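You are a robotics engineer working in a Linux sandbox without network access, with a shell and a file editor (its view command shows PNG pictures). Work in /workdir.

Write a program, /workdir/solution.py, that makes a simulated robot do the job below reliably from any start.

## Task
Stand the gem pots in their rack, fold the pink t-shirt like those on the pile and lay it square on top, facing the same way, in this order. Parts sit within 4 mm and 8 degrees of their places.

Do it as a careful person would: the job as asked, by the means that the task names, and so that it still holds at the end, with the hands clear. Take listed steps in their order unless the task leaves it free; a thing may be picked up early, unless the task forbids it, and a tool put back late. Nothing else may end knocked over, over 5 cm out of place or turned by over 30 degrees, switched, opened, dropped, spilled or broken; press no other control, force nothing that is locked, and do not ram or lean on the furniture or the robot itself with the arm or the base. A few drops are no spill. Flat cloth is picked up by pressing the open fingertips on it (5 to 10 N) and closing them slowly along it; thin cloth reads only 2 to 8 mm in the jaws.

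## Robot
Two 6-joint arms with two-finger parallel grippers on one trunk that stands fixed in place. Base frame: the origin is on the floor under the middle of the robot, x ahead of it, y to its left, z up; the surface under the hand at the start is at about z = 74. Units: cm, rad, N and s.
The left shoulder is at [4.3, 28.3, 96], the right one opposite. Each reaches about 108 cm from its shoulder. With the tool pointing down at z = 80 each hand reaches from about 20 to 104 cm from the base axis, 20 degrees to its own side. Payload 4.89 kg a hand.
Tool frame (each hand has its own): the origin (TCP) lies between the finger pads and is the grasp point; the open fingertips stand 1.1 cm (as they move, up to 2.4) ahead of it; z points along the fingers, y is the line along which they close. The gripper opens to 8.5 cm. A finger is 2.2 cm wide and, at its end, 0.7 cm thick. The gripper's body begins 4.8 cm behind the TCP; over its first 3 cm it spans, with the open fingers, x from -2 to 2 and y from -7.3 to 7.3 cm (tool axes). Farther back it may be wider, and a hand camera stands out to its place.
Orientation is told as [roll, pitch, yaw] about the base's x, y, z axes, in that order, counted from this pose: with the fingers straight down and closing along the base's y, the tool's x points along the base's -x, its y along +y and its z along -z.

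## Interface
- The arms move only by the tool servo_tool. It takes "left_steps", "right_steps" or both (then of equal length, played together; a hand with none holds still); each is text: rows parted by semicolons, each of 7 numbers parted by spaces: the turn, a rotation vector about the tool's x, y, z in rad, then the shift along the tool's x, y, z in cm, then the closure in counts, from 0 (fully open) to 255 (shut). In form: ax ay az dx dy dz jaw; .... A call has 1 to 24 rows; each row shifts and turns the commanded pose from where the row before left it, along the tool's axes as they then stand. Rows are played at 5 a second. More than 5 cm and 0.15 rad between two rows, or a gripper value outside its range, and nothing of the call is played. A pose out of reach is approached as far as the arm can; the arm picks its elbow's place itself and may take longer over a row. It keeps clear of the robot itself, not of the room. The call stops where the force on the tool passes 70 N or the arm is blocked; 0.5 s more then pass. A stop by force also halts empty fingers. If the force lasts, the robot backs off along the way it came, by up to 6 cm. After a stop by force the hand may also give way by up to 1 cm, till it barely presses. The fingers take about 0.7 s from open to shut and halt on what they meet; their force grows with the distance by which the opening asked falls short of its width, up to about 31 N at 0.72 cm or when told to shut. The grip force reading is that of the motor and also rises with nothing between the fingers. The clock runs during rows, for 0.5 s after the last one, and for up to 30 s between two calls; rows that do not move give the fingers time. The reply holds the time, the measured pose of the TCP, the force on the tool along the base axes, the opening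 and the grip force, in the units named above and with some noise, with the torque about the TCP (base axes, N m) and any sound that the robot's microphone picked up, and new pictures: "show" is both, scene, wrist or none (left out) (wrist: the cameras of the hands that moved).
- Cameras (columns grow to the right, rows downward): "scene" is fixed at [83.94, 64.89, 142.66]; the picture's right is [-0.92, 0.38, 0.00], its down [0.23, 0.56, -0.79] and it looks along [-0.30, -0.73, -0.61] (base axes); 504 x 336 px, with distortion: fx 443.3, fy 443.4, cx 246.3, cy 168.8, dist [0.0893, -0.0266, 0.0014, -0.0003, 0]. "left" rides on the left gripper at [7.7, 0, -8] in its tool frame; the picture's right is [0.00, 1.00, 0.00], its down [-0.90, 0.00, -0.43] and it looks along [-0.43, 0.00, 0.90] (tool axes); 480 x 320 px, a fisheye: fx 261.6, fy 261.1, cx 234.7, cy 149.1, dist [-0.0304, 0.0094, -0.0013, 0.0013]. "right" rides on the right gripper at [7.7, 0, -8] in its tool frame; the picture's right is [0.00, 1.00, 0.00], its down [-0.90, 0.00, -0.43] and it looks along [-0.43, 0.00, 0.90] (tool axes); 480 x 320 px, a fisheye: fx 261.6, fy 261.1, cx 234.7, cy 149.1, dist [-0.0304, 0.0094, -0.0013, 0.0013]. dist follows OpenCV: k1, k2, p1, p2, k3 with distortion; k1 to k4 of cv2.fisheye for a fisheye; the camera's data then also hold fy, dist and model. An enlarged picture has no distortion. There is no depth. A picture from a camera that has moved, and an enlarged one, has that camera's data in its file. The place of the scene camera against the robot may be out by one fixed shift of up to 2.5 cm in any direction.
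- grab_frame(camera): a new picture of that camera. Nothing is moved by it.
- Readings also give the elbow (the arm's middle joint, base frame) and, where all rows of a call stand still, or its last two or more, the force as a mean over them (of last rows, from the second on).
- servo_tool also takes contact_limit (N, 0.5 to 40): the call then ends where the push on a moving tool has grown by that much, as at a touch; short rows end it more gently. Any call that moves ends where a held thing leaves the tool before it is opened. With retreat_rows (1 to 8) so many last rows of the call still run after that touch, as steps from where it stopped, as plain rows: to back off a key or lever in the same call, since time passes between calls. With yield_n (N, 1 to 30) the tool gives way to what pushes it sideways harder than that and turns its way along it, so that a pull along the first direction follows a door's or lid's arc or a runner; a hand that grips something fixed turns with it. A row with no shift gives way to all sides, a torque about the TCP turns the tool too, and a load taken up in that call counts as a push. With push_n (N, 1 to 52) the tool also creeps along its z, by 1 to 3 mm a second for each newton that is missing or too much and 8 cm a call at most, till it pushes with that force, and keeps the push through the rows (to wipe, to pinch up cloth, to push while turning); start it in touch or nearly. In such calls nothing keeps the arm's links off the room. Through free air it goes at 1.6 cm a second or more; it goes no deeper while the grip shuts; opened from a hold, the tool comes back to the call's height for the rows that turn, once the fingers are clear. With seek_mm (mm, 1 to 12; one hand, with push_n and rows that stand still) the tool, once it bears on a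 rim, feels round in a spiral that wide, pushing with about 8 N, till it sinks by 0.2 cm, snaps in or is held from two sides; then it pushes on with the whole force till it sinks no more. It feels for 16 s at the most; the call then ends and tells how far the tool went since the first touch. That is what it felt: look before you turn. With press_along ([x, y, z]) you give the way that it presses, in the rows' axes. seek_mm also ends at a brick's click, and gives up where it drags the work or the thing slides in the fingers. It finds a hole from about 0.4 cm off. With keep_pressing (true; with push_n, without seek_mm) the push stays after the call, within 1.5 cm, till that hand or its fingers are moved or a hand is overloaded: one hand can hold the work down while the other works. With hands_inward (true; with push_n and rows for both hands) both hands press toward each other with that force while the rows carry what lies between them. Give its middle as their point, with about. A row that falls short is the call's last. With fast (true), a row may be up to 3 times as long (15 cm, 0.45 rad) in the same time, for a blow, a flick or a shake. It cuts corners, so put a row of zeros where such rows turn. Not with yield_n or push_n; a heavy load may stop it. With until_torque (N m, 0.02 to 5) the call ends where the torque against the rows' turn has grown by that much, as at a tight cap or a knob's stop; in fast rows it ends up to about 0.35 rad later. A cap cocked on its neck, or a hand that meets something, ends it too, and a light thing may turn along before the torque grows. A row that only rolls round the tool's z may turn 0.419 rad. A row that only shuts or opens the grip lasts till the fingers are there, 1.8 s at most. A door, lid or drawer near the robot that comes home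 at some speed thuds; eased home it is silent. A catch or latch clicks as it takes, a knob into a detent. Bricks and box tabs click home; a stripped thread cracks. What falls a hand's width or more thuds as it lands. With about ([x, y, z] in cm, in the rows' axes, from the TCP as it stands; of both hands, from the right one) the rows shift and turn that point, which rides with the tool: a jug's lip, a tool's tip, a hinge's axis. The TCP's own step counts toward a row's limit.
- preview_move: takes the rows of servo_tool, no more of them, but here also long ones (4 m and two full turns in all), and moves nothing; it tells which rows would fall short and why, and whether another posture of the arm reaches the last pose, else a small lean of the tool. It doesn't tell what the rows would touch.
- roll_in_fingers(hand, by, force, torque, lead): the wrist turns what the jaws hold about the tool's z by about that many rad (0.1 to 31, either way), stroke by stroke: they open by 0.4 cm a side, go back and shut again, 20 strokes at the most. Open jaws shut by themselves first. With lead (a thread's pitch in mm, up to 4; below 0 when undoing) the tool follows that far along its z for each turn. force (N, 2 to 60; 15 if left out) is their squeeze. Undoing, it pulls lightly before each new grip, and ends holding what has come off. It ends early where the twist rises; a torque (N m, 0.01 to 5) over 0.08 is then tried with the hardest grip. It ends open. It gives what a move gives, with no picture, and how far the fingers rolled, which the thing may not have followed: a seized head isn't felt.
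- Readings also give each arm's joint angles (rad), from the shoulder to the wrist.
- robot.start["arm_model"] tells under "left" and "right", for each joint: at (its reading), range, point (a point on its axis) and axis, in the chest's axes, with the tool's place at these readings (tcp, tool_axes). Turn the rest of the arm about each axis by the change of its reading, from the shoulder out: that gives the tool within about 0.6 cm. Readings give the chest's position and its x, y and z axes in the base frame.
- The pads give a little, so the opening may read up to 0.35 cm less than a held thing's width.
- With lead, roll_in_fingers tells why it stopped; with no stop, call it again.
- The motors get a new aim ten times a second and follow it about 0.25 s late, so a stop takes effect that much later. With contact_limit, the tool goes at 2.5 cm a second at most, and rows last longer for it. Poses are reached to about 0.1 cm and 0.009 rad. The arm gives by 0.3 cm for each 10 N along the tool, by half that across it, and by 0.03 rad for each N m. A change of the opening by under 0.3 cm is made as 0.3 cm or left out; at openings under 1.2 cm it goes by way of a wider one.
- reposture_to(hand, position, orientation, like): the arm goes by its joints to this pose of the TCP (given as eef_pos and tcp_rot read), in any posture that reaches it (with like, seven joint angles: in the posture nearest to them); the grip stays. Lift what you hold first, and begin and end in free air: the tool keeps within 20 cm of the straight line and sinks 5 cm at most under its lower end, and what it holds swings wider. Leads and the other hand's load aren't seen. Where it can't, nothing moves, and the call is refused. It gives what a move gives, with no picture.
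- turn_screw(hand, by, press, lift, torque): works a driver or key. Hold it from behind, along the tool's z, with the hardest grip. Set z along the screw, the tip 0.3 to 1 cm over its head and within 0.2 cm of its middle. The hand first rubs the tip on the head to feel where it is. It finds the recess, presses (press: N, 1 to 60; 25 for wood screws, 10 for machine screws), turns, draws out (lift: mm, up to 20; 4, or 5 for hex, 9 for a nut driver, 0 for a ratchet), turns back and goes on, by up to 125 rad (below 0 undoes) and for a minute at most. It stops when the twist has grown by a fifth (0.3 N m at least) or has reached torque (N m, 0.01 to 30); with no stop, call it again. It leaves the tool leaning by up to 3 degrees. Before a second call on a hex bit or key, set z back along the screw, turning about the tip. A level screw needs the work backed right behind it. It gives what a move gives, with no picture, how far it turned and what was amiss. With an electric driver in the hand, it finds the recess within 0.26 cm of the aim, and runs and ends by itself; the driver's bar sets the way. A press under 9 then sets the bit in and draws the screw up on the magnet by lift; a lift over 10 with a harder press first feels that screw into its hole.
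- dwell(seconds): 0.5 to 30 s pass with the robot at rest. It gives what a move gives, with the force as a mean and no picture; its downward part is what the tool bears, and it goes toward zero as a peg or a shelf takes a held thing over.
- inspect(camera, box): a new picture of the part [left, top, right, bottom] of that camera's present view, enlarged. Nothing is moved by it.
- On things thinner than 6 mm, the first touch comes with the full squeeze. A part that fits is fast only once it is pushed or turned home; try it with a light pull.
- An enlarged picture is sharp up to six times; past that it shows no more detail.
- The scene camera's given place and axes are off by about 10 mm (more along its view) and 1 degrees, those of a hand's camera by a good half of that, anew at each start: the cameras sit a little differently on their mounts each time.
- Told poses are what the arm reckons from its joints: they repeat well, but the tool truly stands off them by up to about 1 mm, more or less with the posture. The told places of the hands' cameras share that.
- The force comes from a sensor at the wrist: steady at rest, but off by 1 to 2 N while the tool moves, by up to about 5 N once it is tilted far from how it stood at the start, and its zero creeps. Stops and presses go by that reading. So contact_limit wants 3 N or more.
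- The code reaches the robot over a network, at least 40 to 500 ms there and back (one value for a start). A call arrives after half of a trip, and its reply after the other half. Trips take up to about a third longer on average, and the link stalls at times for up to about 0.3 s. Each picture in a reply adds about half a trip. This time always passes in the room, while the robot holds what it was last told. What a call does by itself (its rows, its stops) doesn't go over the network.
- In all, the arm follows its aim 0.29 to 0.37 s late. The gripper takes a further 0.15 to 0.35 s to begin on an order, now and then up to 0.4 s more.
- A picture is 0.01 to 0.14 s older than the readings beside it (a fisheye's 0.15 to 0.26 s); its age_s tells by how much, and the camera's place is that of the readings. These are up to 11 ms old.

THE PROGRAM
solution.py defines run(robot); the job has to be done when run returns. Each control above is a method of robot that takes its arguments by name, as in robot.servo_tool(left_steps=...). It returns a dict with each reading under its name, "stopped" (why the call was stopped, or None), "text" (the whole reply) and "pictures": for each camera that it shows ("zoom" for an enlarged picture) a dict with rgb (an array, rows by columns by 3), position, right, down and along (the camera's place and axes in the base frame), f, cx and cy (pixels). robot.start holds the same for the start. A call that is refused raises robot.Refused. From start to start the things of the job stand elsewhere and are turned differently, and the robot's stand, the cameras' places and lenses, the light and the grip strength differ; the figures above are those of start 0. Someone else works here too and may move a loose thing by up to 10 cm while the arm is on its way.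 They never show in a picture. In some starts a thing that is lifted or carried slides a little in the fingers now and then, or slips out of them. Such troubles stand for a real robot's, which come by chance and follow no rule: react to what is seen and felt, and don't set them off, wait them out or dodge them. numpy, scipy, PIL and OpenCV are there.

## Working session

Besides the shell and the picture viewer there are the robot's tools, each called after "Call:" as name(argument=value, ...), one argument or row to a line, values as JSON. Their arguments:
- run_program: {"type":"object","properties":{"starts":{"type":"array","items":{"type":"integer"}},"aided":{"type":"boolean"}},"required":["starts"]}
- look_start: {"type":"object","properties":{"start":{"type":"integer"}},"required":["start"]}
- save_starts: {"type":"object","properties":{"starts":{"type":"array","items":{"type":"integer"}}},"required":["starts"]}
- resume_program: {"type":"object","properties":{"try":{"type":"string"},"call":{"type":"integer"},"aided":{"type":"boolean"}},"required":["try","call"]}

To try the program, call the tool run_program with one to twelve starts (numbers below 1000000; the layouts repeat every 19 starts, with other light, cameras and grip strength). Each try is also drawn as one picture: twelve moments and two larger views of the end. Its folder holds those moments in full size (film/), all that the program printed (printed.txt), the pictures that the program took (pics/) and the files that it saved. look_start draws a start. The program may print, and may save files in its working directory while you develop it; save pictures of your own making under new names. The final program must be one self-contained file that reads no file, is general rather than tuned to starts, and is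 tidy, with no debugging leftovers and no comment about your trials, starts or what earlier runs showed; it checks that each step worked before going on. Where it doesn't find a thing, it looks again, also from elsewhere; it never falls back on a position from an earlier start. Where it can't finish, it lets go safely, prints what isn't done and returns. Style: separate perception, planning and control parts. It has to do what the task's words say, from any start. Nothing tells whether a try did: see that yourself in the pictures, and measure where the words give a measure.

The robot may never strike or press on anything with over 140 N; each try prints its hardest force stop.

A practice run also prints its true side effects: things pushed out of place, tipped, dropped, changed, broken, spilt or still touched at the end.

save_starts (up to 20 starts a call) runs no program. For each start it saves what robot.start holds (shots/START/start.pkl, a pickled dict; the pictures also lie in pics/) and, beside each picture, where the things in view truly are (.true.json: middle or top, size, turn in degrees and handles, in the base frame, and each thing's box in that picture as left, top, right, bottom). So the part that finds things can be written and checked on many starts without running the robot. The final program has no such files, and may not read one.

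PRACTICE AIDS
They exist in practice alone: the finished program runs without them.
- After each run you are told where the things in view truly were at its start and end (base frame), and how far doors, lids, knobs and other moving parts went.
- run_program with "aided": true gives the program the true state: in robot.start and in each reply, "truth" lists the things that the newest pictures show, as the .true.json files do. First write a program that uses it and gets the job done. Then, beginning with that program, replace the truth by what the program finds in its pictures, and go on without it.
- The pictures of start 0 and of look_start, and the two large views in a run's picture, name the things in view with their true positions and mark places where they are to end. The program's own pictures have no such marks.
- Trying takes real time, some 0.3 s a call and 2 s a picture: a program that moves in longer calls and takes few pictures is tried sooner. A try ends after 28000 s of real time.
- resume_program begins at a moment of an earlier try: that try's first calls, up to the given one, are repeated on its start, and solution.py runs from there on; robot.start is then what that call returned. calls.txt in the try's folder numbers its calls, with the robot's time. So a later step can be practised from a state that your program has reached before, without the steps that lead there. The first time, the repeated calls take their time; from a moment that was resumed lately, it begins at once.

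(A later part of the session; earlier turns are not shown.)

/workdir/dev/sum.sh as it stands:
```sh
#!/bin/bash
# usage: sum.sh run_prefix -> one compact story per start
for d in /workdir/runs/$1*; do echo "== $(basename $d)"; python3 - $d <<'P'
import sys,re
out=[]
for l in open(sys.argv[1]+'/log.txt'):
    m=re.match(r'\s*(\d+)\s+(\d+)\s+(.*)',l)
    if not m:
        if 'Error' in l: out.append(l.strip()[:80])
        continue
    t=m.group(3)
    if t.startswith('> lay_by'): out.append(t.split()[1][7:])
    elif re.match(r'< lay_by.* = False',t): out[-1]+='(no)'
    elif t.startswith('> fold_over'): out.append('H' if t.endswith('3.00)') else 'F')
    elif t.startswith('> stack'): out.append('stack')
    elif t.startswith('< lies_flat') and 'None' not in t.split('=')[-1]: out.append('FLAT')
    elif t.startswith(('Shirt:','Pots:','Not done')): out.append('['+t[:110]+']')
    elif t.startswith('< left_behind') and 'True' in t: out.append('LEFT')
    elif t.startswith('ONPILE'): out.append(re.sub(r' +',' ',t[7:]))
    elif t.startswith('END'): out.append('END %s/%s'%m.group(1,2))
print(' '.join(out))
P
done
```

Call:
run_program(
  starts=[144,149,138,142,145,147,151,135,139,140,136,146],
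)

```text
start 144: the program ran to its end; ended at 1033 s after 525 calls; force stops 0; side effects: gem tee is still touched; picture: runs/048_start144/film.png
truly, at the start (base frame, cm): pot rack middle [75.7, 9.1, 74.8], turned 92.0 degrees; gem pot middle [44.9, 21.5, 75.9], turned 72.0 degrees; gem pot middle [58.0, 6.6, 75.9], turned 44.0 degrees; gem pot middle [49.0, 12.5, 75.9], turned -60.0 degrees; pink t-shirt middle [61.2, 36.1, 76.6], its own corners (two of the hem, then the upper outer ends) [[63.0, 36.1, 74.1], [57.8, 40.2, 74.1], [54.5, 42.8, 74.5], [70.0, 31.6, 74.1]], the middle of its top edge [56.9, 46.8, 74.1], 24% lying open; folded green t-shirt middle [50.6, -13.2, 77.1], turned -90.0 degrees; folded white t-shirt middle [51.6, -12.9, 75.0], turned -92.0 degrees; wide petal ring middle [60.8, -36.7, 75.1], turned -90.0 degrees; wide petal ring middle [45.8, -36.7, 75.1], turned -80.0 degrees
truly, at the end (base frame, cm): pot rack middle [75.4, 7.6, 74.8], turned 93.0 degrees; gem pot middle [75.8, 0.9, 76.5], turned 73.0 degrees; gem pot middle [75.3, 7.7, 76.5], turned 45.0 degrees; gem pot middle [75.3, 14.2, 76.5], turned -70.0 degrees; pink t-shirt middle [58.5, 37.2, 74.7], its own corners (two of the hem, then the upper outer ends) [[77.6, 53.5, 76.3], [77.7, 22.1, 74.8], [49.4, 21.0, 74.6], [47.4, 54.7, 74.1]], the middle of its top edge [39.1, 36.5, 74.2], 84% lying open; folded white t-shirt middle [51.6, -12.9, 75.0], turned -92.0 degrees; folded green t-shirt middle [50.6, -13.2, 77.1], turned -90.0 degrees
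truly, parts that move: light switch rocker turns from -7 (shut) to 7 (open) degrees: 7 at the start, 7 to 7 on the way, 7 at the end

start 149: the program ran to its end; ended at 990 s after 435 calls; force stops 0; side effects: gem tee is still touched; picture: runs/048_start149/film.png
truly, at the start (base frame, cm): pot rack middle [76.1, -20.9, 74.8], turned 107.0 degrees; gem pot middle [49.7, -19.0, 75.9], turned 21.0 degrees; gem pot middle [39.2, -15.2, 75.9], turned 17.0 degrees; gem pot middle [60.4, -26.4, 75.9], turned -168.0 degrees; pink t-shirt middle [54.8, 8.1, 76.6], its own corners (two of the hem, then the upper outer ends) [[56.7, 7.7, 74.1], [52.6, 13.0, 74.1], [49.9, 16.3, 74.5], [62.3, 1.7, 74.1]], the middle of its top edge [53.3, 19.5, 74.1], 24% lying open; folded green t-shirt middle [45.0, -42.5, 77.1], turned -94.0 degrees; folded white t-shirt middle [46.0, -42.6, 75.0], turned -97.0 degrees; wide petal ring middle [55.8, -61.6, 75.1], turned -90.0 degrees; wide petal ring middle [40.9, -61.6, 75.1], turned -80.0 degrees; leaf pair middle [57.8, -73.0, 74.6], turned 0.0 degrees
truly, at the end (base frame, cm): pot rack middle [76.1, -20.9, 74.8], turned 107.0 degrees; gem pot middle [76.1, -20.9, 76.5], turned 39.0 degrees; gem pot middle [74.2, -14.4, 76.5], turned 34.0 degrees; gem pot middle [78.1, -27.4, 76.5], turned -151.0 degrees; pink t-shirt middle [46.8, -42.3, 79.8], its own corners (two of the hem, then the upper outer ends) [[53.0, -37.8, 82.3], [53.1, -47.7, 81.4], [48.8, -36.7, 79.2], [51.0, -41.3, 79.0]], the middle of its top edge [48.7, -42.8, 82.0], 22% lying open; folded green t-shirt middle [45.0, -42.5, 77.1], turned -94.0 degrees; folded white t-shirt middle [46.0, -42.6, 75.0], turned -97.0 degrees;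 wide petal ring middle [55.8, -61.6, 75.1], turned -90.0 degrees; wide petal ring middle [40.9, -61.6, 75.1], turned -80.0 degrees

start 138: the program ran to its end; ended at 482 s after 210 calls; force stops 0; side effects: none; picture: runs/048_start138/film.png
truly, at the start (base frame, cm): pot rack middle [86.4, -13.0, 74.8], turned -61.0 degrees; gem pot middle [45.2, 3.3, 75.9], turned 139.0 degrees; gem pot middle [58.0, -4.4, 75.9], turned 166.0 degrees; gem pot middle [67.2, -4.5, 75.9], turned 102.0 degrees; pink t-shirt middle [69.0, 13.6, 76.6], its own corners (two of the hem, then the upper outer ends) [[70.8, 13.1, 74.1], [66.8, 18.5, 74.1], [64.3, 21.8, 74.5], [76.3, 7.0, 74.1]], the middle of its top edge [67.7, 25.0, 74.1], 24% lying open; folded green t-shirt middle [54.5, -26.6, 77.1], turned -94.0 degrees; folded white t-shirt middle [55.5, -26.7, 75.0], turned -97.0 degrees; wide petal ring middle [65.8, -51.6, 75.1], turned -90.0 degrees; wide petal ring middle [50.8, -51.6, 75.1], turned -80.0 degrees
truly, at the end (base frame, cm): pot rack middle [86.4, -13.0, 74.8], turned -61.0 degrees; gem pot middle [89.7, -19.0, 76.5], turned -152.0 degrees; gem pot middle [83.1, -7.1, 76.5], turned -165.0 degrees; gem pot middle [86.4, -13.0, 76.5], turned 130.0 degrees; pink t-shirt middle [52.9, -26.4, 79.5], its own corners (two of the hem, then the upper outer ends) [[62.9, -22.1, 79.8], [62.8, -28.1, 79.8], [54.5, -21.8, 80.0], [54.9, -31.0, 79.0]], the middle of its top edge [62.9, -27.3, 79.5], 25% lying open; wide petal ring middle [50.8, -51.6, 75.1], turned -80.0 degrees; folded green t-shirt middle [54.5, -26.6, 77.1], turned -94.0 degrees; wide petal ring middle [50.9, -65.6, 75.1], turned -60.0 degrees; wide petal ring middle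 [65.8, -51.6, 75.1], turned -90.0 degrees; folded white t-shirt middle [55.5, -26.7, 75.0], turned -97.0 degrees; leaf pair middle [67.8, -63.0, 74.6], turned 0.0 degrees; stamen ring middle [47.8, -76.5, 74.5], turned -90.0 degrees

start 142: the program ran to its end; ended at 427 s after 224 calls; force stops 0; side effects: none; picture: runs/048_start142/film.png
truly, at the start (base frame, cm): pot rack middle [80.8, -5.1, 74.8], turned 94.0 degrees; gem pot middle [48.5, 15.7, 75.9], turned -167.0 degrees; gem pot middle [68.7, 1.7, 75.9], turned -115.0 degrees; gem pot middle [55.6, 3.7, 75.9], turned 53.0 degrees; pink t-shirt middle [65.0, 30.4, 76.6], its own corners (two of the hem, then the upper outer ends) [[66.7, 29.6, 74.1], [63.9, 35.7, 74.1], [62.0, 39.5, 74.5], [70.8, 22.5, 74.1]], the middle of its top edge [66.1, 41.9, 74.1], 24% lying open; folded green t-shirt middle [50.5, -15.8, 77.1], turned -89.0 degrees; folded white t-shirt middle [51.5, -15.4, 75.0], turned -92.0 degrees; wide petal ring middle [60.8, -36.7, 75.1], turned -90.0 degrees; wide petal ring middle [45.8, -36.7, 75.1], turned -80.0 degrees; leaf pair middle [62.8, -48.0, 74.6], turned 0.0 degrees
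truly, at the end (base frame, cm): pot rack middle [80.8, -5.1, 74.8], turned 94.0 degrees; gem pot middle [81.3, -12.0, 76.5], turned -161.0 degrees; gem pot middle [80.3, 1.7, 76.5], turned -109.0 degrees; gem pot middle [80.8, -5.1, 76.5], turned 59.0 degrees; pink t-shirt middle [49.2, -15.9, 79.4], its own corners (two of the hem, then the upper outer ends) [[59.1, -12.8, 79.2], [57.8, -18.6, 78.7], [51.3, -13.0, 79.4], [51.9, -19.1, 79.0]], the middle of its top edge [60.3, -15.6, 78.6], 27% lying open; wide petal ring middle [45.9, -50.6, 75.1], turned -60.0 degrees; wide petal ring middle [45.8, -36.7, 75.1], turned -80.0 degrees; stamen ring middle [42.8, -61.5, 74.5], turned -90.0 degrees; leaf pair middle [62.8, -48.0, 74.6], turned 0.0 degrees; wide petal ring middle [60.8, -36.7, 75.1], turned -90.0 degrees; stem planter middle [61.8, -71.5, 84.7], turned -90.0 degrees; folded green t-shirt middle [50.5, -15.8, 77.1], turned -89.0 degrees

start 145: the program ran to its end; ended at 1115 s after 458 calls; force stops 0; side effects: gem tee is still touched; picture: runs/048_start145/film.png
truly, at the start (base frame, cm): pot rack middle [91.8, -12.9, 74.8], turned -128.0 degrees; gem pot middle [48.3, 0.6, 75.9], turned -92.0 degrees; gem pot middle [54.9, -7.6, 75.9], turned 162.0 degrees; gem pot middle [77.8, -10.2, 75.9], turned -22.0 degrees; pink t-shirt middle [66.0, 12.2, 76.6], its own corners (two of the hem, then the upper outer ends) [[67.4, 10.9, 74.1], [66.3, 17.5, 74.1], [65.5, 21.6, 74.5], [69.7, 3.0, 74.1]], the middle of its top edge [70.0, 23.0, 74.1], 24% lying open; folded green t-shirt middle [59.7, -31.0, 77.1], turned -96.0 degrees; folded white t-shirt middle [60.7, -31.3, 75.0], turned -99.0 degrees; wide petal ring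 middle [65.8, -51.6, 75.1], turned -90.0 degrees; wide petal ring middle [50.8, -51.6, 75.1], turned -80.0 degrees; leaf pair middle [67.8, -63.0, 74.6], turned 0.0 degrees
truly, at the end (base frame, cm): pot rack middle [91.8, -12.9, 74.8], turned -128.0 degrees; gem pot middle [95.9, -7.6, 76.5], turned -86.0 degrees; gem pot middle [91.7, -13.0, 76.5], turned 121.0 degrees; gem pot middle [87.5, -18.4, 76.5], turned -56.0 degrees; pink t-shirt middle [77.7, 15.5, 75.1], its own corners (two of the hem, then the upper outer ends) [[84.8, 37.1, 75.9], [80.5, 12.5, 75.0], [82.4, -8.3, 77.2], [57.8, 27.9, 74.3]], the middle of its top edge [65.9, 3.8, 74.2], 63% lying open; folded white t-shirt middle [60.7, -31.3, 75.0], turned -99.0 degrees; folded green t-shirt middle [59.7, -31.0, 77.1], turned -96.0 degrees

start 147: the program ran to its end; ended at 434 s after 229 calls; force stops 0; side effects: none; picture: runs/048_start147/film.png
truly, at the start (base frame, cm): pot rack middle [81.9, -6.3, 74.8], turned -73.0 degrees; gem pot middle [46.1, -2.2, 75.9], turned 35.0 degrees; gem pot middle [57.8, -13.8, 75.9], turned 168.0 degrees; gem pot middle [96.5, -23.2, 75.9], turned -54.0 degrees; pink t-shirt middle [58.8, 15.4, 76.6], its own corners (two of the hem, then the upper outer ends) [[60.3, 14.2, 74.1], [58.8, 20.7, 74.1], [57.8, 24.8, 74.5], [62.8, 6.4, 74.1]], the middle of its top edge [62.3, 26.3, 74.1], 24% lying open; folded green t-shirt middle [57.7, -32.1, 77.1], turned -83.0 degrees; folded white t-shirt middle [58.8, -31.1, 75.0], turned -85.0 degrees; wide petal ring middle [65.8, -51.6, 75.1], turned -90.0 degrees; wide petal ring middle [50.8, -51.6, 75.1], turned -80.0 degrees; leaf pair middle [67.8, -63.0, 74.6], turned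 0.0 degrees
truly, at the end (base frame, cm): pot rack middle [81.9, -6.3, 74.8], turned -73.0 degrees; gem pot middle [80.0, 0.2, 76.5], turned 51.0 degrees; gem pot middle [81.9, -6.4, 76.5], turned -174.0 degrees; gem pot middle [83.9, -12.9, 76.5], turned -38.0 degrees; pink t-shirt middle [56.4, -32.2, 79.5], its own corners (two of the hem, then the upper outer ends) [[65.3, -29.3, 79.6], [64.1, -32.8, 79.0], [56.8, -27.8, 80.1], [59.7, -35.5, 79.4]], the middle of its top edge [67.3, -30.9, 78.8], 27% lying open; wide petal ring middle [50.8, -51.6, 75.1], turned -80.0 degrees; folded green t-shirt middle [57.7, -32.1, 77.1], turned -83.0 degrees; wide petal ring middle [50.9, -65.6, 75.1], turned -60.0 degrees; folded white t-shirt middle [58.8, -31.1, 75.0], turned -85.0 degrees; wide petal ring middle [65.8, -51.6, 75.1], turned -90.0 degrees; leaf pair middle [67.8, -63.0, 74.6], turned 0.0 degrees; stamen ring middle [47.8, -76.5, 74.5], turned -90.0 degrees

start 151: the program ran to its end; ended at 421 s after 211 calls; force stops 0; side effects: none; picture: runs/048_start151/film.png
truly, at the start (base frame, cm): pot rack middle [87.7, -21.3, 74.8], turned -77.0 degrees; gem pot middle [49.4, -11.2, 75.9], turned -48.0 degrees; gem pot middle [70.5, -1.8, 75.9], turned 139.0 degrees; gem pot middle [58.6, 5.9, 75.9], turned -77.0 degrees; pink t-shirt middle [65.1, 20.6, 76.6], its own corners (two of the hem, then the upper outer ends) [[67.0, 20.1, 74.1], [63.2, 25.6, 74.1], [60.7, 29.0, 74.5], [72.3, 13.8, 74.1]], the middle of its top edge [64.3, 32.1, 74.1], 24% lying open; folded green t-shirt middle [56.0, -26.9, 77.1], turned -94.0 degrees; folded white t-shirt middle [57.0, -27.0, 75.0], turned -97.0 degrees; wide petal ring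 middle [45.8, -46.7, 75.1], turned -80.0 degrees; wide petal ring middle [60.8, -46.7, 75.1], turned -90.0 degrees
truly, at the end (base frame, cm): pot rack middle [87.7, -21.3, 74.8], turned -77.0 degrees; gem pot middle [86.2, -14.6, 76.5], turned -70.0 degrees; gem pot middle [87.6, -21.2, 76.5], turned 151.0 degrees; gem pot middle [89.2, -27.9, 76.5], turned -66.0 degrees; pink t-shirt middle [54.3, -26.6, 79.4], its own corners (two of the hem, then the upper outer ends) [[64.3, -24.2, 79.0], [64.1, -31.2, 78.9], [55.7, -22.2, 79.5], [56.9, -31.4, 79.4]], the middle of its top edge [64.7, -27.7, 78.6], 26% lying open; wide petal ring middle [45.8, -46.7, 75.1], turned -80.0 degrees; wide petal ring middle [45.9, -60.6, 75.1], turned -60.0 degrees; wide petal ring middle [60.8, -46.7, 75.1], turned -90.0 degrees; folded green t-shirt middle [56.0, -26.9, 77.1], turned -94.0 degrees; leaf pair middle [62.8, -58.0, 74.6], turned 0.0 degrees; folded white t-shirt middle [57.0, -27.0, 75.0], turned -97.0 degrees; stamen ring middle [42.8, -71.5, 74.5], turned -90.0 degrees

start 135: the program ran to its end; ended at 450 s after 224 calls; force stops 0; side effects: none; picture: runs/048_start135/film.png
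truly, at the start (base frame, cm): pot rack middle [84.9, -14.4, 74.8], turned 65.0 degrees; gem pot middle [50.1, 0.0, 75.9], turned -82.0 degrees; gem pot middle [64.5, 8.8, 75.9], turned 142.0 degrees; gem pot middle [58.1, 0.8, 75.9], turned -136.0 degrees; pink t-shirt middle [64.8, 27.7, 76.6], its own corners (two of the hem, then the upper outer ends) [[66.4, 26.9, 74.1], [63.7, 33.0, 74.1], [61.8, 36.8, 74.5], [70.6, 19.7, 74.1]], the middle of its top edge [65.9, 39.2, 74.1], 24% lying open; folded green t-shirt middle [51.6, -20.3, 77.1], turned -83.0 degrees; folded white t-shirt middle [52.8, -19.4, 75.0], turned -86.0 degrees; wide petal ring middle [60.8, -41.7, 75.1], turned -90.0 degrees; wide petal ring middle [45.8, -41.7, 75.1], turned -80.0 degrees
truly, at the end (base frame, cm): pot rack middle [84.9, -14.4, 74.8], turned 65.0 degrees; gem pot middle [82.0, -20.5, 76.5], turned -102.0 degrees; gem pot middle [87.9, -8.3, 76.5], turned 85.0 degrees; gem pot middle [84.9, -14.3, 76.5], turned -160.0 degrees; pink t-shirt middle [50.6, -20.5, 79.4], its own corners (two of the hem, then the upper outer ends) [[59.8, -16.1, 79.6], [60.4, -20.8, 79.3], [50.8, -17.2, 79.4], [51.8, -23.3, 78.9]], the middle of its top edge [61.3, -19.0, 79.3], 27% lying open; wide petal ring middle [45.8, -41.7, 75.1], turned -80.0 degrees; wide petal ring middle [45.9, -55.6, 75.1], turned -60.0 degrees; wide petal ring middle [60.8, -41.7, 75.1], turned -90.0 degrees; leaf pair middle [62.8, -53.0, 74.6], turned 0.0 degrees; stamen ring middle [42.8, -66.5, 74.5], turned -90.0 degrees; folded green t-shirt middle [51.6, -20.3, 77.1], turned -83.0 degrees; folded white t-shirt middle [52.8, -19.4, 75.0], turned -86.0 degrees

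start 139: the program ran to its end; ended at 475 s after 238 calls; force stops 0; side effects: none; picture: runs/048_start139/film.png
truly, at the start (base frame, cm): pot rack middle [77.4, -12.3, 74.8], turned 31.0 degrees; gem pot middle [33.8, -5.9, 75.9], turned -173.0 degrees; gem pot middle [60.2, 4.9, 75.9], turned -4.0 degrees; gem pot middle [45.3, -3.7, 75.9], turned -49.0 degrees; pink t-shirt middle [46.6, 22.2, 76.6], its own corners (two of the hem, then the upper outer ends) [[48.2, 21.2, 74.1], [45.9, 27.5, 74.1], [44.4, 31.4, 74.5], [51.8, 13.8, 74.1]], the middle of its top edge [48.6, 33.5, 74.1], 24% lying open; folded green t-shirt middle [41.5, -24.6, 77.1], turned -100.0 degrees; folded white t-shirt middle [42.4, -24.9, 75.0], turned -102.0 degrees; wide petal ring middle [50.8, -46.7, 75.1], turned -90.0 degrees
truly, at the end (base frame, cm): pot rack middle [77.4, -12.3, 74.8], turned 31.0 degrees; gem pot middle [77.4, -12.3, 76.5], turned 123.0 degrees; gem pot middle [83.3, -8.9, 76.5], turned -66.0 degrees; gem pot middle [71.6, -15.8, 76.5], turned -111.0 degrees; pink t-shirt middle [41.1, -24.5, 79.4], its own corners (two of the hem, then the upper outer ends) [[50.7, -22.4, 79.1], [49.1, -29.2, 78.4], [44.1, -20.3, 79.7], [44.6, -26.5, 79.7]], the middle of its top edge [51.6, -25.8, 78.6], 28% lying open; wide petal ring middle [50.8, -46.7, 75.1], turned -90.0 degrees; wide petal ring middle [35.8, -46.7, 75.1], turned -80.0 degrees; leaf pair middle [52.8, -58.0, 74.6], turned 0.0 degrees; wide petal ring middle [35.9, -60.6, 75.1], turned -60.0 degrees; folded green t-shirt middle [41.5, -24.6, 77.1], turned -100.0 degrees; folded white t-shirt middle [42.4, -24.9, 75.0], turned -102.0 degrees; stamen ring middle [32.8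, -71.5, 74.5], turned -90.0 degrees

start 140: the program ran to its end; ended at 433 s after 214 calls; force stops 0; side effects: none; picture: runs/048_start140/film.png
truly, at the start (base frame, cm): pot rack middle [88.4, -16.6, 74.8], turned -37.0 degrees; gem pot middle [41.2, -12.2, 75.9], turned -154.0 degrees; gem pot middle [46.7, -4.7, 75.9], turned 108.0 degrees; gem pot middle [65.3, -20.2, 75.9], turned 58.0 degrees; pink t-shirt middle [65.8, 11.0, 76.6], its own corners (two of the hem, then the upper outer ends) [[67.7, 11.1, 74.1], [62.2, 14.9, 74.1], [58.7, 17.3, 74.5], [74.9, 7.0, 74.1]], the middle of its top edge [61.0, 21.4, 74.1], 24% lying open; folded green t-shirt middle [51.8, -36.1, 77.1], turned -90.0 degrees; folded white t-shirt middle [52.8, -35.9, 75.0], turned -92.0 degrees; wide petal ring middle [60.8, -56.6, 75.1], turned -90.0 degrees; wide petal ring middle [45.9, -56.6, 75.1], turned -80.0 degrees
truly, at the end (base frame, cm): pot rack middle [88.4, -16.6, 74.8], turned -37.0 degrees; gem pot middle [83.0, -12.4, 76.5], turned -102.0 degrees; gem pot middle [88.3, -16.6, 76.5], turned 164.0 degrees; gem pot middle [93.9, -20.7, 76.5], turned 86.0 degrees; pink t-shirt middle [51.0, -36.2, 79.5], its own corners (two of the hem, then the upper outer ends) [[60.2, -33.5, 79.6], [60.0, -36.9, 79.8], [52.8, -30.3, 79.7], [54.8, -40.0, 79.5]], the middle of its top edge [62.2, -36.7, 79.1], 25% lying open; folded green t-shirt middle [51.8, -36.1, 77.1], turned -90.0 degrees; wide petal ring middle [45.9, -56.6, 75.1], turned -80.0 degrees; folded white t-shirt middle [52.8, -35.9, 75.0], turned -92.0 degrees; wide petal ring middle [60.8, -56.6, 75.1], turned -90.0 degrees; wide petal ring middle [45.9, -70.6, 75.1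], turned -60.0 degrees; leaf pair middle [62.8, -68.0, 74.6], turned 0.0 degrees
truly, parts that move: light switch rocker turns from -7 (shut) to 7 (open) degrees: 7 at the start, 7 to 7 on the way, 7 at the end

start 136: the program ran to its end; ended at 1108 s after 597 calls; force stops 0; side effects: none; picture: runs/048_start136/film.png
truly, at the start (base frame, cm): pot rack middle [91.7, -30.8, 74.8], turned 70.0 degrees; gem pot middle [60.7, -20.4, 75.9], turned 85.0 degrees; gem pot middle [72.7, -7.9, 75.9], turned 117.0 degrees; gem pot middle [81.7, -15.2, 75.9], turned 74.0 degrees; pink t-shirt middle [64.0, 16.8, 76.6], its own corners (two of the hem, then the upper outer ends) [[65.6, 15.7, 74.1], [63.7, 22.1, 74.1], [62.4, 26.1, 74.5], [68.7, 8.1, 74.1]], the middle of its top edge [66.7, 27.9, 74.1], 24% lying open; folded green t-shirt middle [57.7, -35.9, 77.1], turned -89.0 degrees; folded white t-shirt middle [58.7, -35.5, 75.0], turned -92.0 degrees; wide petal ring middle [50.8, -56.7, 75.1], turned -80.0 degrees; wide petal ring middle [65.8, -56.7, 75.1], turned -90.0 degrees
truly, at the end (base frame, cm): pot rack middle [91.7, -30.8, 74.8], turned 70.0 degrees; gem pot middle [89.4, -37.1, 76.5], turned 107.0 degrees; gem pot middle [91.7, -30.8, 76.5], turned 81.0 degrees; gem pot middle [94.0, -24.3, 76.5], turned 59.0 degrees; pink t-shirt middle [76.3, -1.2, 74.6], its own corners (two of the hem, then the upper outer ends) [[58.3, 16.6, 74.2], [55.8, -12.7, 74.9], [81.9, -22.1, 75.2], [82.2, 19.7, 75.1]], the middle of its top edge [76.9, -3.9, 74.6], 71% lying open; wide petal ring middle [50.8, -56.7, 75.1], turned -80.0 degrees; folded green t-shirt middle [57.7, -35.9, 77.1], turned -89.0 degrees; folded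 white t-shirt middle [58.7, -35.5, 75.0], turned -92.0 degrees; wide petal ring middle [65.8, -56.7, 75.1], turned -90.0 degrees; wide petal ring middle [50.9, -70.6, 75.1], turned -60.0 degrees

start 146: the program ran to its end; ended at 593 s after 309 calls; force stops 0; side effects: none; picture: runs/048_start146/film.png
truly, at the start (base frame, cm): pot rack middle [68.8, -12.3, 74.8], turned 177.0 degrees; gem pot middle [59.2, 4.0, 75.9], turned 158.0 degrees; gem pot middle [44.8, -9.7, 75.9], turned 81.0 degrees; gem pot middle [66.0, -27.4, 75.9], turned 29.0 degrees; pink t-shirt middle [47.0, 19.3, 76.6], its own corners (two of the hem, then the upper outer ends) [[48.6, 18.2, 74.1], [46.7, 24.6, 74.1], [45.4, 28.6, 74.5], [51.6, 10.6, 74.1]], the middle of its top edge [49.7, 30.4, 74.1], 24% lying open; wide petal ring middle [50.8, -46.6, 75.1], turned -90.0 degrees; leaf pair middle [52.8, -58.0, 74.6], turned 0.0 degrees; folded green t-shirt middle [40.0, -26.8, 77.1], turned -91.0 degrees; folded white t-shirt middle [41.0, -26.6, 75.0], turned -94.0 degrees
truly, at the end (base frame, cm): pot rack middle [68.6, -12.3, 74.8], turned 177.0 degrees; gem pot middle [68.6, -12.2, 76.5], turned -116.0 degrees; gem pot middle [61.8, -11.9, 76.5], turned -12.0 degrees; gem pot middle [75.4, -12.6, 76.5], turned 115.0 degrees; pink t-shirt middle [38.4, -26.6, 79.3], its own corners (two of the hem, then the upper outer ends) [[48.6, -24.7, 79.3], [49.4, -28.5, 78.7], [40.2, -21.5, 79.5], [39.4, -31.3, 79.0]], the middle of its top edge [48.5, -26.8, 79.0], 27% lying open; wide petal ring middle [50.8, -46.6, 75.1], turned -90.0 degrees; wide petal ring middle [35.8, -46.7, 75.1], turned -80.0 degrees; leaf pair middle [52.8, -58.0, 74.6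], turned 0.0 degrees; wide petal ring middle [35.9, -60.6, 75.1], turned -60.0 degrees; folded green t-shirt middle [40.0, -26.8, 77.1], turned -91.0 degrees; folded white t-shirt middle [41.0, -26.6, 75.0], turned -94.0 degrees; stamen ring middle [32.8, -71.5, 74.5], turned -90.0 degrees
```

```bash
cd /workdir; dev/sum.sh 048
```

```text
== 048_start135
ends hem FLAT F F H stack off [ 0.14 -0.25] ang 3.0 size [21.83 19.43] fill 0.93 off [ 0.09 -0.23] ang 2.4 size [21.75 19.44] fill 0.94 END 449/2217
== 048_start136
[Pots: a move was stopped: stopped in row 4 (right hand): the held thing left the tool; the commanded pose is n] ends hem FLAT F F H [Shirt: a move was stopped: stopped in row 4 (right hand): the held thing left the tool; the commanded pose is ] H stack off [-0.18 0.49] ang 3.2 size [21.78 18.18] fill 0.92 off [-0.15 0.27] ang 1.0 size [21.36 18.65] fill 0.92 [Shirt: the shirt on the pile does not have its collar in the middle] off [-0.17 0.27] ang 1.1 size [21.34 18.66] fill 0.92 corners corners FLAT hem FLAT F F F F H stack off [ 1.86 -0.06] ang -6.9 size [21.4 21.2] fill 0.83 off [1. 0.14] ang -4.0 size [21.08 21.28] fill 0.83 off [0.5 0.2] ang -1.7 size [20.74 21.13] fill 0.85 [Shirt: the shirt on the pile is not of the others' size] off [0.46 0.19] ang -1.5 size [20.88 21.11] fill 0.85 corners corners(no) ends hem if time.time() - _S['t0'] > LIMIT: raise TimeoutError('dev limit') TimeoutError: dev limit END 1092/4241
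== 048_start138
ends hem FLAT F F H stack off [-0.65 0.18] ang 0.4 size [21.26 18.1 ] fill 0.95 END 480/2188
== 048_start139
[Pots: no pot is between the fingers] ends hem FLAT F F H stack off [1.3 0.18] ang 2.3 size [21.45 19.84] fill 0.95 off [ 0.64 -0.05] ang 0.9 size [21.14 20. ] fill 0.94 END 475/2285
== 048_start140
ends hem FLAT F F H stack off [ 0.23 -0.22] ang 1.5 size [21.85 18.05] fill 0.93 END 432/2161
== 048_start142
ends hem FLAT F F H stack off [-2.51 0.16] ang -0.0 size [21.48 19.4 ] fill 0.94 off [-0.2 -0.08] ang 1.0 size [22.01 19.79] fill 0.92 END 427/2049
== 048_start144
ends hem FLAT F F H stack off [ 0. -0.06] ang 0.9 size [22.21 20.1 ] fill 0.89 [Shirt: forced rejection] off [ 0.02 -0.06] ang 0.9 size [22.23 20.09] fill 0.89 corners(no) ends corners(no) ends hem(no) corners hem(no) corners ends corners(no) ends corners FLAT hem FLAT hem if time.time() - _S['t0'] > LIMIT: raise TimeoutError('dev limit') TimeoutError: dev limit END 1033/4212
== 048_start145
[Pots: a move was stopped: stopped in row 7 (right hand): the held thing left the tool; the commanded pose is n] ends corners hem hem hem corners(no) ends corners corners ends corners corners ends corners corners(no) ends if time.time() - _S['t0'] > LIMIT: raise TimeoutError('dev limit') TimeoutError: dev limit END 1113/4222
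== 048_start146
[Pots: a move was stopped: stopped in row 6 (right hand): the held thing left the tool; the commanded pose is n] ends hem FLAT F F H stack off [-3.11 0.13] ang 2.3 size [21.47 18.71] fill 0.95 off [-0.54 0.05] ang -0.9 size [21.41 18.92] fill 0.95 END 592/2193
== 048_start147
ends hem FLAT F F H stack off [-0.3 0.09] ang 3.7 size [21.17 19.38] fill 0.93 off [-0.1 -0.11] ang 1.2 size [21.31 19.62] fill 0.92 END 434/2172
== 048_start149
ends hem FLAT F F H stack off [-3.58 0.46] ang -0.8 size [22.2 18.49] fill 0.87 off [0.22 0.04] ang -4.8 size [22.09 18.8 ] fill 0.88 off [0.15 0. ] ang -2.1 size [21.9 18.95] fill 0.88 [Shirt: the shirt on the pile is not square] off [ 0.14 -0. ] ang -2.0 size [21.87 18.93] fill 0.89 corners corners ends corners hem FLAT F F H stack if time.time() - _S['t0'] > LIMIT: raise TimeoutError('dev limit') TimeoutError: dev limit END 989/4209
== 048_start151
ends hem FLAT F F H stack off [-0.72 0.09] ang -0.8 size [21.59 19.04] fill 0.94 END 420/2136
```

```bash
cd /workdir; cat dev/mont.py; ls runs/048_start145/*.png; grep -v "lid \|plan_pot\|sight_pot" runs/048_start145/log.txt | sed -n '/STATE/,$p' | cut -c1-200 | head -90
```

```text
import sys, cv2, numpy as np, glob, os
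def mont(files, out, cols=3, h=480):
    ims=[]
    for f in files:
        im=cv2.imread(f) if isinstance(f,str) else f
        im=cv2.resize(im,(int(im.shape[1]*h/im.shape[0]),h),interpolation=cv2.INTER_AREA if im.shape[0]>h else cv2.INTER_CUBIC)
        if isinstance(f,str): cv2.putText(im,os.path.basename(f)[:-4],(4,16),0,0.5,(0,255,255),1,cv2.LINE_AA)
        ims.append(im)
    rows=[np.hstack(ims[i:i+cols]) for i in range(0,len(ims),cols)]
    W=max(r.shape[1] for r in rows)
    cv2.imwrite(out,np.vstack([np.pad(r,((0,0),(0,W-r.shape[1]),(0,0))) for r in rows]))
if __name__=='__main__':
    mont(sys.argv[3:], '/workdir/view/m.png', int(sys.argv[1]), int(sys.argv[2]))
runs/048_start145/c01.png
runs/048_start145/c02.png
runs/048_start145/c03.png
runs/048_start145/c04.png
runs/048_start145/c05.png
runs/048_start145/c06.png
runs/048_start145/c07.png
runs/048_start145/c08.png
runs/048_start145/c09.png
runs/048_start145/c10.png
runs/048_start145/c11.png
runs/048_start145/c12.png
runs/048_start145/c13.png
runs/048_start145/c14.png
runs/048_start145/c15.png
runs/048_start145/c16.png
runs/048_start145/c17.png
runs/048_start145/c18.png
runs/048_start145/c19.png
runs/048_start145/end.png
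runs/048_start145/film.png
  169   223 STATE {'room': [74.0, (40.25), (109.75), (53.75), [(91.96635823889679), (-12.977305034896949), (0.9143890535932427)], [(59.72482094391512), (-29.570561511478957), (-0.08069474507540875)], 
  176   231 < find_hem (Cloth(a=352 whole=True)) = ((33.47 19.93 -0.21) 3.07) 
  176   231 < is_face_up (Cloth(a=352 whole=True)) = False 
  176   231 > lay_by_ends ( Cloth(a=352 whole=True))
  176   232  < place_for_dragging () = (59.25 -10.57 1.57) 
  176   232  > draw_out ( left ([70.8   1.69] [-0.22  0.97]) 44.00)
  176   233   < place_for_dragging () = (59.25 -10.57 1.57) 
  176   236   < choose  = {l:([70.8   1.69] 0.23 0.00)} 
  191   328   < press  = None [70.8, 1.69, 76.67] F[-1.7, 1.1, 7.6] o4.00 | [45.16, -47.16, 108.17] F[0.1, 0.3, 0.2] o8.52
  194   366   < shut  = None [70.85, 1.73, 76.83] F[-0.8, 1.1, 9.6] o0.48 | [45.15, -47.15, 108.18] F[0.2, 0.2, 0.2] o8.52
  205   475  < draw_out  = (59.25 -10.57 1.57) 
  208   515  < place_for_opening () = (48.25 15.43 0.00) 
  208   531  < choose  = {r:([55.07 -2.73] -0.30 0.00)} 
  219   591  < press  = None [59.31, 33.4, 79.32] F[-0.8, 0.5, 0.7] o0.44 | [55.07, -2.71, 76.85] F[0.4, -0.6, 7.0] o3.40
  222   621  < shut  = None [59.31, 33.4, 79.32] F[-0.7, 0.2, 0.6] o0.44 | [55.14, -2.71, 76.9] F[0.3, 1.6, 4.7] o0.32
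  232   716  < tauten  = ({l:19.20 r:-19.20} {l:0.12 r:-0.19} {l:0.00 r:0.00}) [58.29, 34.92, 122.34] F[-0.3, -2.3, -0.1] o0.44 | [58.29, -3.86, 122.34] F[0.1, 2.6, 0.1] o0.32
  252   817 < find_hem (Cloth(a=650 whole=True)) = ((108.09 23.57 -2.67) 1.06) 
  252   818 < lies_flat (Cloth(a=650 whole=True) (108.09 23.57 -2.67)) = None 
  252   818 < is_face_up (Cloth(a=650 whole=True)) = True 
  252   818 > lay_by_corners ( Cloth(a=650 whole=True) ([84.25 34.63] [84.25 -3.77]))
  252   820  < place_for_opening () = (48.25 15.43 0.00) 
  252   824  < choose  = {l:([84.02 35.03] 0.04 0.00) r:([65.22 17.63] 1.39 0.00)} 
  271   898  < press  = None [84.04, 34.96, 76.63] F[0.2, -0.1, 7.5] o4.00 | [65.31, 17.6, 76.36] F[-0.5, -0.9, 7.6] o4.00
  279   993  < shut  = None [84.07, 34.98, 76.83] F[-0.6, -1.8, 8.3] o0.32 | [65.36, 17.63, 76.58] F[0.6, -0.6, 8.9] o0.28
  294  1122  < tauten  = ({l:15.31 r:-15.31} {l:0.86 r:2.22} {l:0.00 r:0.00}) [58.13, 31.08, 122.26] F[-0.1, -3.0, 0.2] o0.32 | [58.34, -0.03, 122.39] F[0.1, 2.9, -0.2] o0.28
  306  1235 < lay_by_corners  = True 
  314  1249 < find_hem (Cloth(a=1181 whole=True)) = ((67.94 38.97 -1.41) 0.53) 
  314  1249 < lies_flat (Cloth(a=1181 whole=True) (67.94 38.97 -1.41)) = None 
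  314  1249 < is_face_up (Cloth(a=1181 whole=True)) = False 
  314  1249 > lay_by_hem ( Cloth(a=1181 whole=True) (67.94 38.97 -1.41) False)
  314  1254  < place_for_folding () = (46.25 15.43 0.00) 
  314  1260  < choose  = {l:([87.68  0.58] 0.16 0.05) r:([63.5  -3.56] 0.16 0.00)} 
  333  1301  < press  = None [87.58, 0.54, 76.49] F[-1.4, 0.9, 4.9] o4.00 | [63.58, -3.5, 76.42] F[-1.2, -0.5, 7.0] o4.00
  342  1370  < shut  = None [87.62, 0.55, 76.65] F[-2.0, 1.3, 7.0] o0.32 | [63.59, -3.51, 76.58] F[-0.5, 1.3, 8.2] o0.28
  358  1499  < tauten  = ({l:14.02 r:-14.02} {l:1.56 r:1.56} {l:0.00 r:0.00}) [54.27, 29.89, 122.15] F[-1.0, -2.0, 0.8] o0.28 | [54.33, 1.28, 122.28] F[-0.1, 2.5, 0.2] o0.28
  371  1586 < lay_by_hem  = True 
  380  1596 < find_hem (Cloth(a=1244 whole=True)) = ((47.02 15.53 -0.03) 0.22) 
  380  1596 < lies_flat (Cloth(a=1244 whole=True) (47.02 15.53 -0.03)) = None 
  380  1596 < is_face_up (Cloth(a=1244 whole=True)) = False 
  380  1596 > lay_by_hem ( Cloth(a=1244 whole=True) (47.02 15.53 -0.03) False)
  380  1601  < place_for_folding () = (46.25 15.43 0.00) 
  380  1607  < choose  = {l:([88.46 28.26] -1.60 0.00) r:([88.16  1.26] 1.54 0.20)} 
  400  1648  < press  = None [88.45, 28.26, 76.45] F[-1.8, 0.0, 5.8] o4.00 | [88.13, 0.77, 76.52] F[-0.6, -0.1, 5.6] o3.96
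  404  1684  < shut  = None [88.54, 28.22, 76.62] F[-2.7, 0.8, 6.7] o0.36 | [88.21, 0.8, 76.67] F[-1.1, -0.7, 6.8] o0.28
  416  1762  < tauten  = ({l:14.50 r:-14.50} {l:-1.59 r:1.56} {l:0.00 r:0.00}) [54.16, 30.3, 122.17] F[0.7, -2.4, -0.3] o0.36 | [54.24, 0.54, 122.4] F[-0.2, 3.4, 0.1] o0.28
  429  1851 < lay_by_hem  = True 
  438  1861 < find_hem (Cloth(a=1266 whole=True)) = ((46.93 13.75 0.03) 0.22) 
  438  1861 < lies_flat (Cloth(a=1266 whole=True) (46.93 13.75 0.03)) = None 
  438  1861 < is_face_up (Cloth(a=1266 whole=True)) = False 
  438  1861 > lay_by_hem ( Cloth(a=1266 whole=True) (46.93 13.75 0.03) False)
  438  1866  < place_for_folding () = (46.25 15.43 0.00) 
  438  1871  < choose  = {l:([88.17 28.27] -1.54 0.00) r:([88.08  1.13] 1.60 0.20)} 
  459  1926  < press  = None [88.17, 28.25, 76.45] F[-2.3, 0.8, 7.3] o4.00 | [88.09, 0.61, 76.54] F[0.0, -0.1, 7.4] o4.00
  463  1962  < shut  = None [88.2, 28.23, 76.6] F[-2.4, 1.2, 7.9] o0.36 | [88.06, 0.65, 76.72] F[-1.1, -0.1, 8.3] o0.36
  475  2039  < tauten  = ({l:14.57 r:-14.57} {l:-1.54 r:1.60} {l:0.00 r:0.00}) [54.13, 30.37, 122.26] F[0.5, -3.5, 0.6] o0.36 | [54.22, 0.52, 122.33] F[-0.1, 3.6, 0.1] o0.36
  488  2112 < lay_by_hem  = True 
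  497  2120 < find_hem (Cloth(a=1275 whole=True)) = ((46.60 15.93 0.00) 0.36) 
  497  2120 < lies_flat (Cloth(a=1275 whole=True) (46.60 15.93 0.00)) = None 
  497  2120 < is_face_up (Cloth(a=1275 whole=True)) = False 
  497  2120 > lay_by_corners ( Cloth(a=1275 whole=True) ([86.55 30.  ] [86.55  0.86]))
  497  2122  < place_for_opening () = (48.25 15.43 0.00) 
  497  2122 < lay_by_corners  = False 
  497  2122 > lay_by_ends ( Cloth(a=1275 whole=True))
  497  2123  < place_for_dragging () = (59.25 -10.57 1.57) 
  497  2123  > draw_out ( left ([48.79 11.  ] [1.   0.08]) 44.00)
  497  2123   < place_for_dragging () = (59.25 -10.57 1.57) 
  497  2126   < choose  = {l:([48.79 11.  ] -1.49 0.00)} 
  514  2167   < press  = None [48.77, 10.95, 76.46] F[-1.3, 0.9, 6.2] o4.08 | [45.46, -47.25, 108.07] F[-0.3, -0.4, 0.4] o8.52
  522  2206   < shut  = None [48.82, 10.95, 76.65] F[1.0, 1.1, 8.9] o0.36 | [45.46, -47.25, 108.07] F[-0.2, -0.2, 0.4] o8.52
  532  2246  < draw_out  = (59.25 -10.57 1.57) 
  536  2266  < place_for_opening () = (48.25 15.43 0.00) 
  536  2273  < choose  = {r:([57.37 -6.28] -0.13 0.00)} 
  547  2298  < press  = None [59.31, 33.28, 79.36] F[-0.4, 0.1, 0.2] o0.32 | [57.42, -6.24, 76.82] F[-0.4, -0.3, 6.0] o3.44
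  550  2311  < shut  = None [59.31, 33.28, 79.35] F[-0.4, 0.0, 0.0] o0.32 | [57.41, -6.2, 76.78] F[0.0, -0.3, 3.5] o0.24
  564  2361  < tauten  = ({l:22.38 r:-22.38} {l:0.05 r:-0.08} {l:0.00 r:0.00}) [58.31, 37.94, 122.32] F[-1.1, -1.0, -0.4] o0.32 | [58.25, -6.99, 122.4] F[-0.1, 2.9, 0.0] o0.24
  585  2417 < find_hem (Cloth(a=836 whole=True)) = ((95.08 34.42 -2.15) 1.09) 
  585  2417 < lies_flat (Cloth(a=836 whole=True) (95.08 34.42 -2.15)) = None 
  585  2417 < is_face_up (Cloth(a=836 whole=True)) = True 
  585  2417 > lay_by_corners ( Cloth(a=836 whole=True) ([84.25 37.81] [84.25 -6.95]))
  585  2418  < place_for_opening () = (48.25 15.43 0.00) 
  585  2420  < choose  = {l:([62.41  7.6 ] -1.34 0.00) r:([86.64 -5.33] 0.70 0.00)} 
  601  2452  < press  = None [62.49, 7.64, 76.42] F[-0.6, 2.1, 6.4] o4.04 | [86.63, -5.37, 76.42] F[-0.5, -0.7, 6.0] o4.04
  609  2499  < shut  = None [62.55, 7.58, 76.61] F[0.8, 0.2, 8.0] o0.28 | [86.63, -5.23, 76.57] F[-1.8, 1.8, 5.8] o0.32
  620  2535  < tauten  = ({l:14.73 r:-14.73} {l:-2.42 r:-0.38} {l:0.00 r:0.00}) [58.3, 30.46, 122.22] F[-0.4, -2.6, -0.9] o0.28 | [58.14, 0.41, 122.32] F[0.3, 3.4, 0.2] o0.32
  634  2582 < lay_by_corners  = True 
  643  2590 < find_hem (Cloth(a=765 whole=True)) = ((44.78 15.32 0.00) 1.17) 
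  643  2590 < lies_flat (Cloth(a=765 whole=True) (44.78 15.32 0.00)) = None 
  643  2590 < is_face_up (Cloth(a=765 whole=True)) = False 
  643  2590 > lay_by_corners ( Cloth(a=765 whole=True) ([84.25 30.16] [84.25  0.7 ]))
  643  2592  < place_for_opening () = (48.25 15.43 0.00) 
```

```bash
cd /workdir; python3 dev/mont.py 5 300 runs/048_start145/c{01..19}.png
```

```text
(no output)
```

View /workdir/view/m.png

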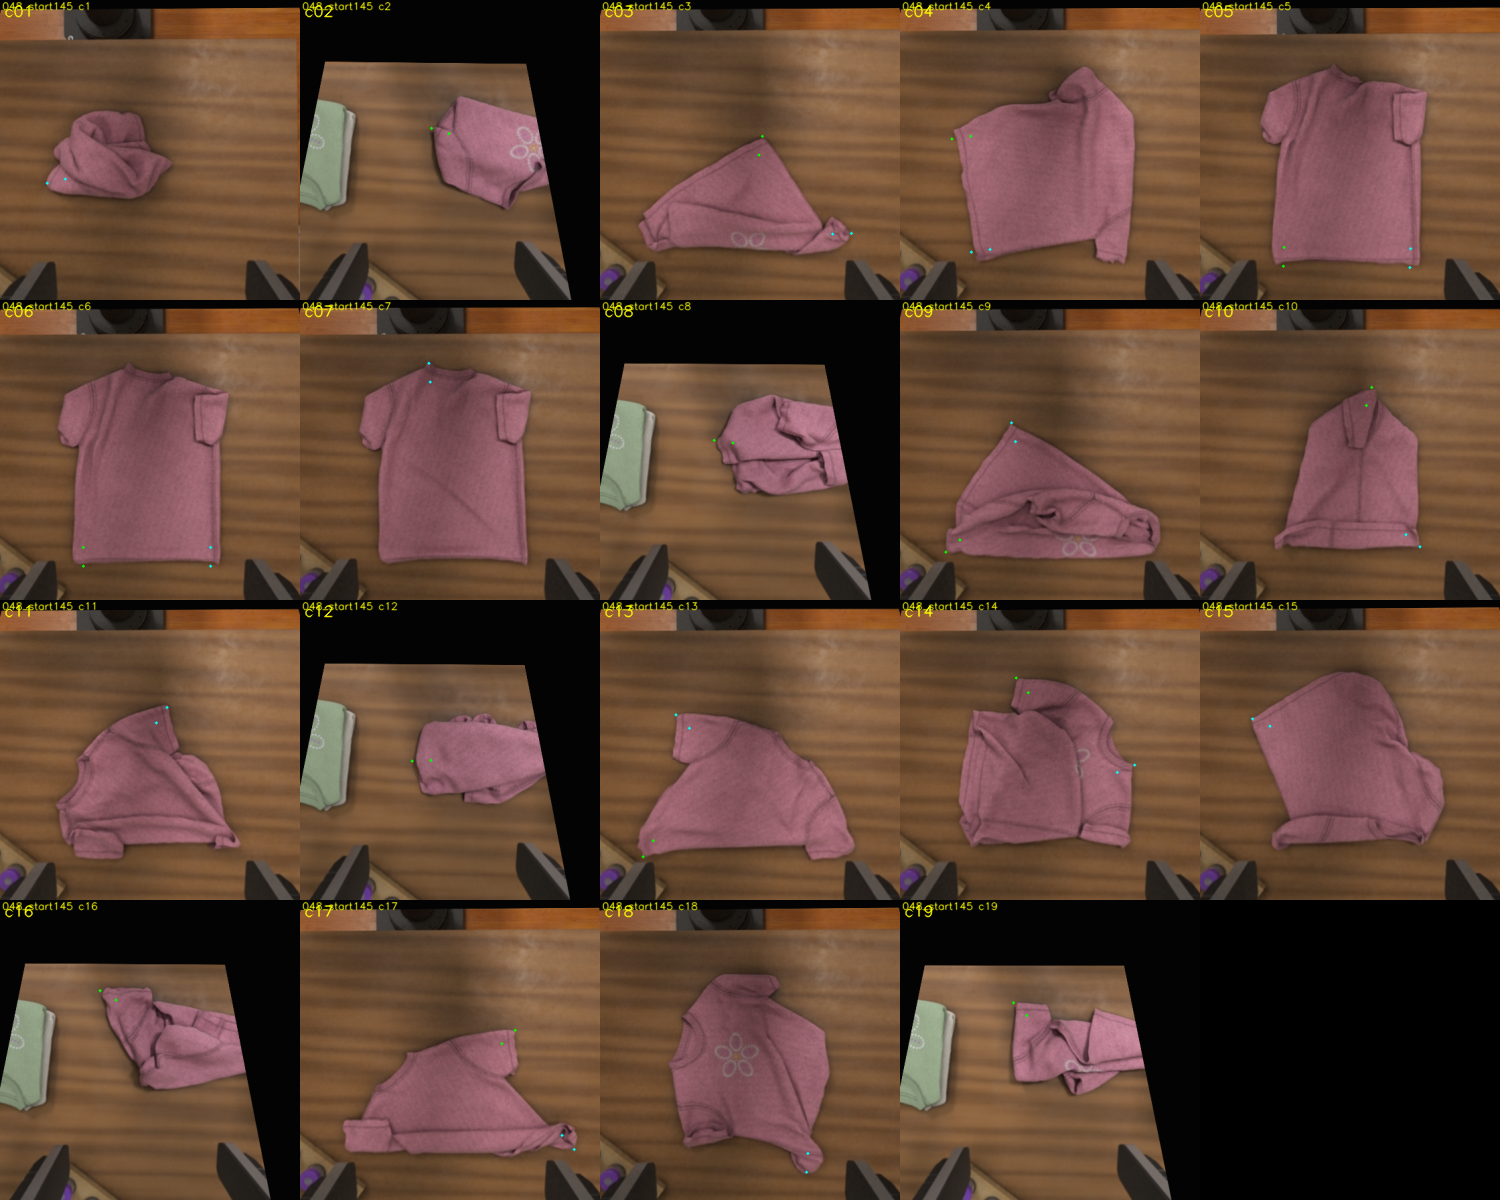

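```bash
cd /workdir; ls runs/048_start136/c*.png | wc -l;  ls runs/048_start149/c*.png | wc -l; python3 dev/mont.py 6 250 runs/048_start136/c*.png; cp view/m.png view/m1.png; python3 dev/mont.py 6 250 runs/048_start149/c*.png
```

```text
28
21
```

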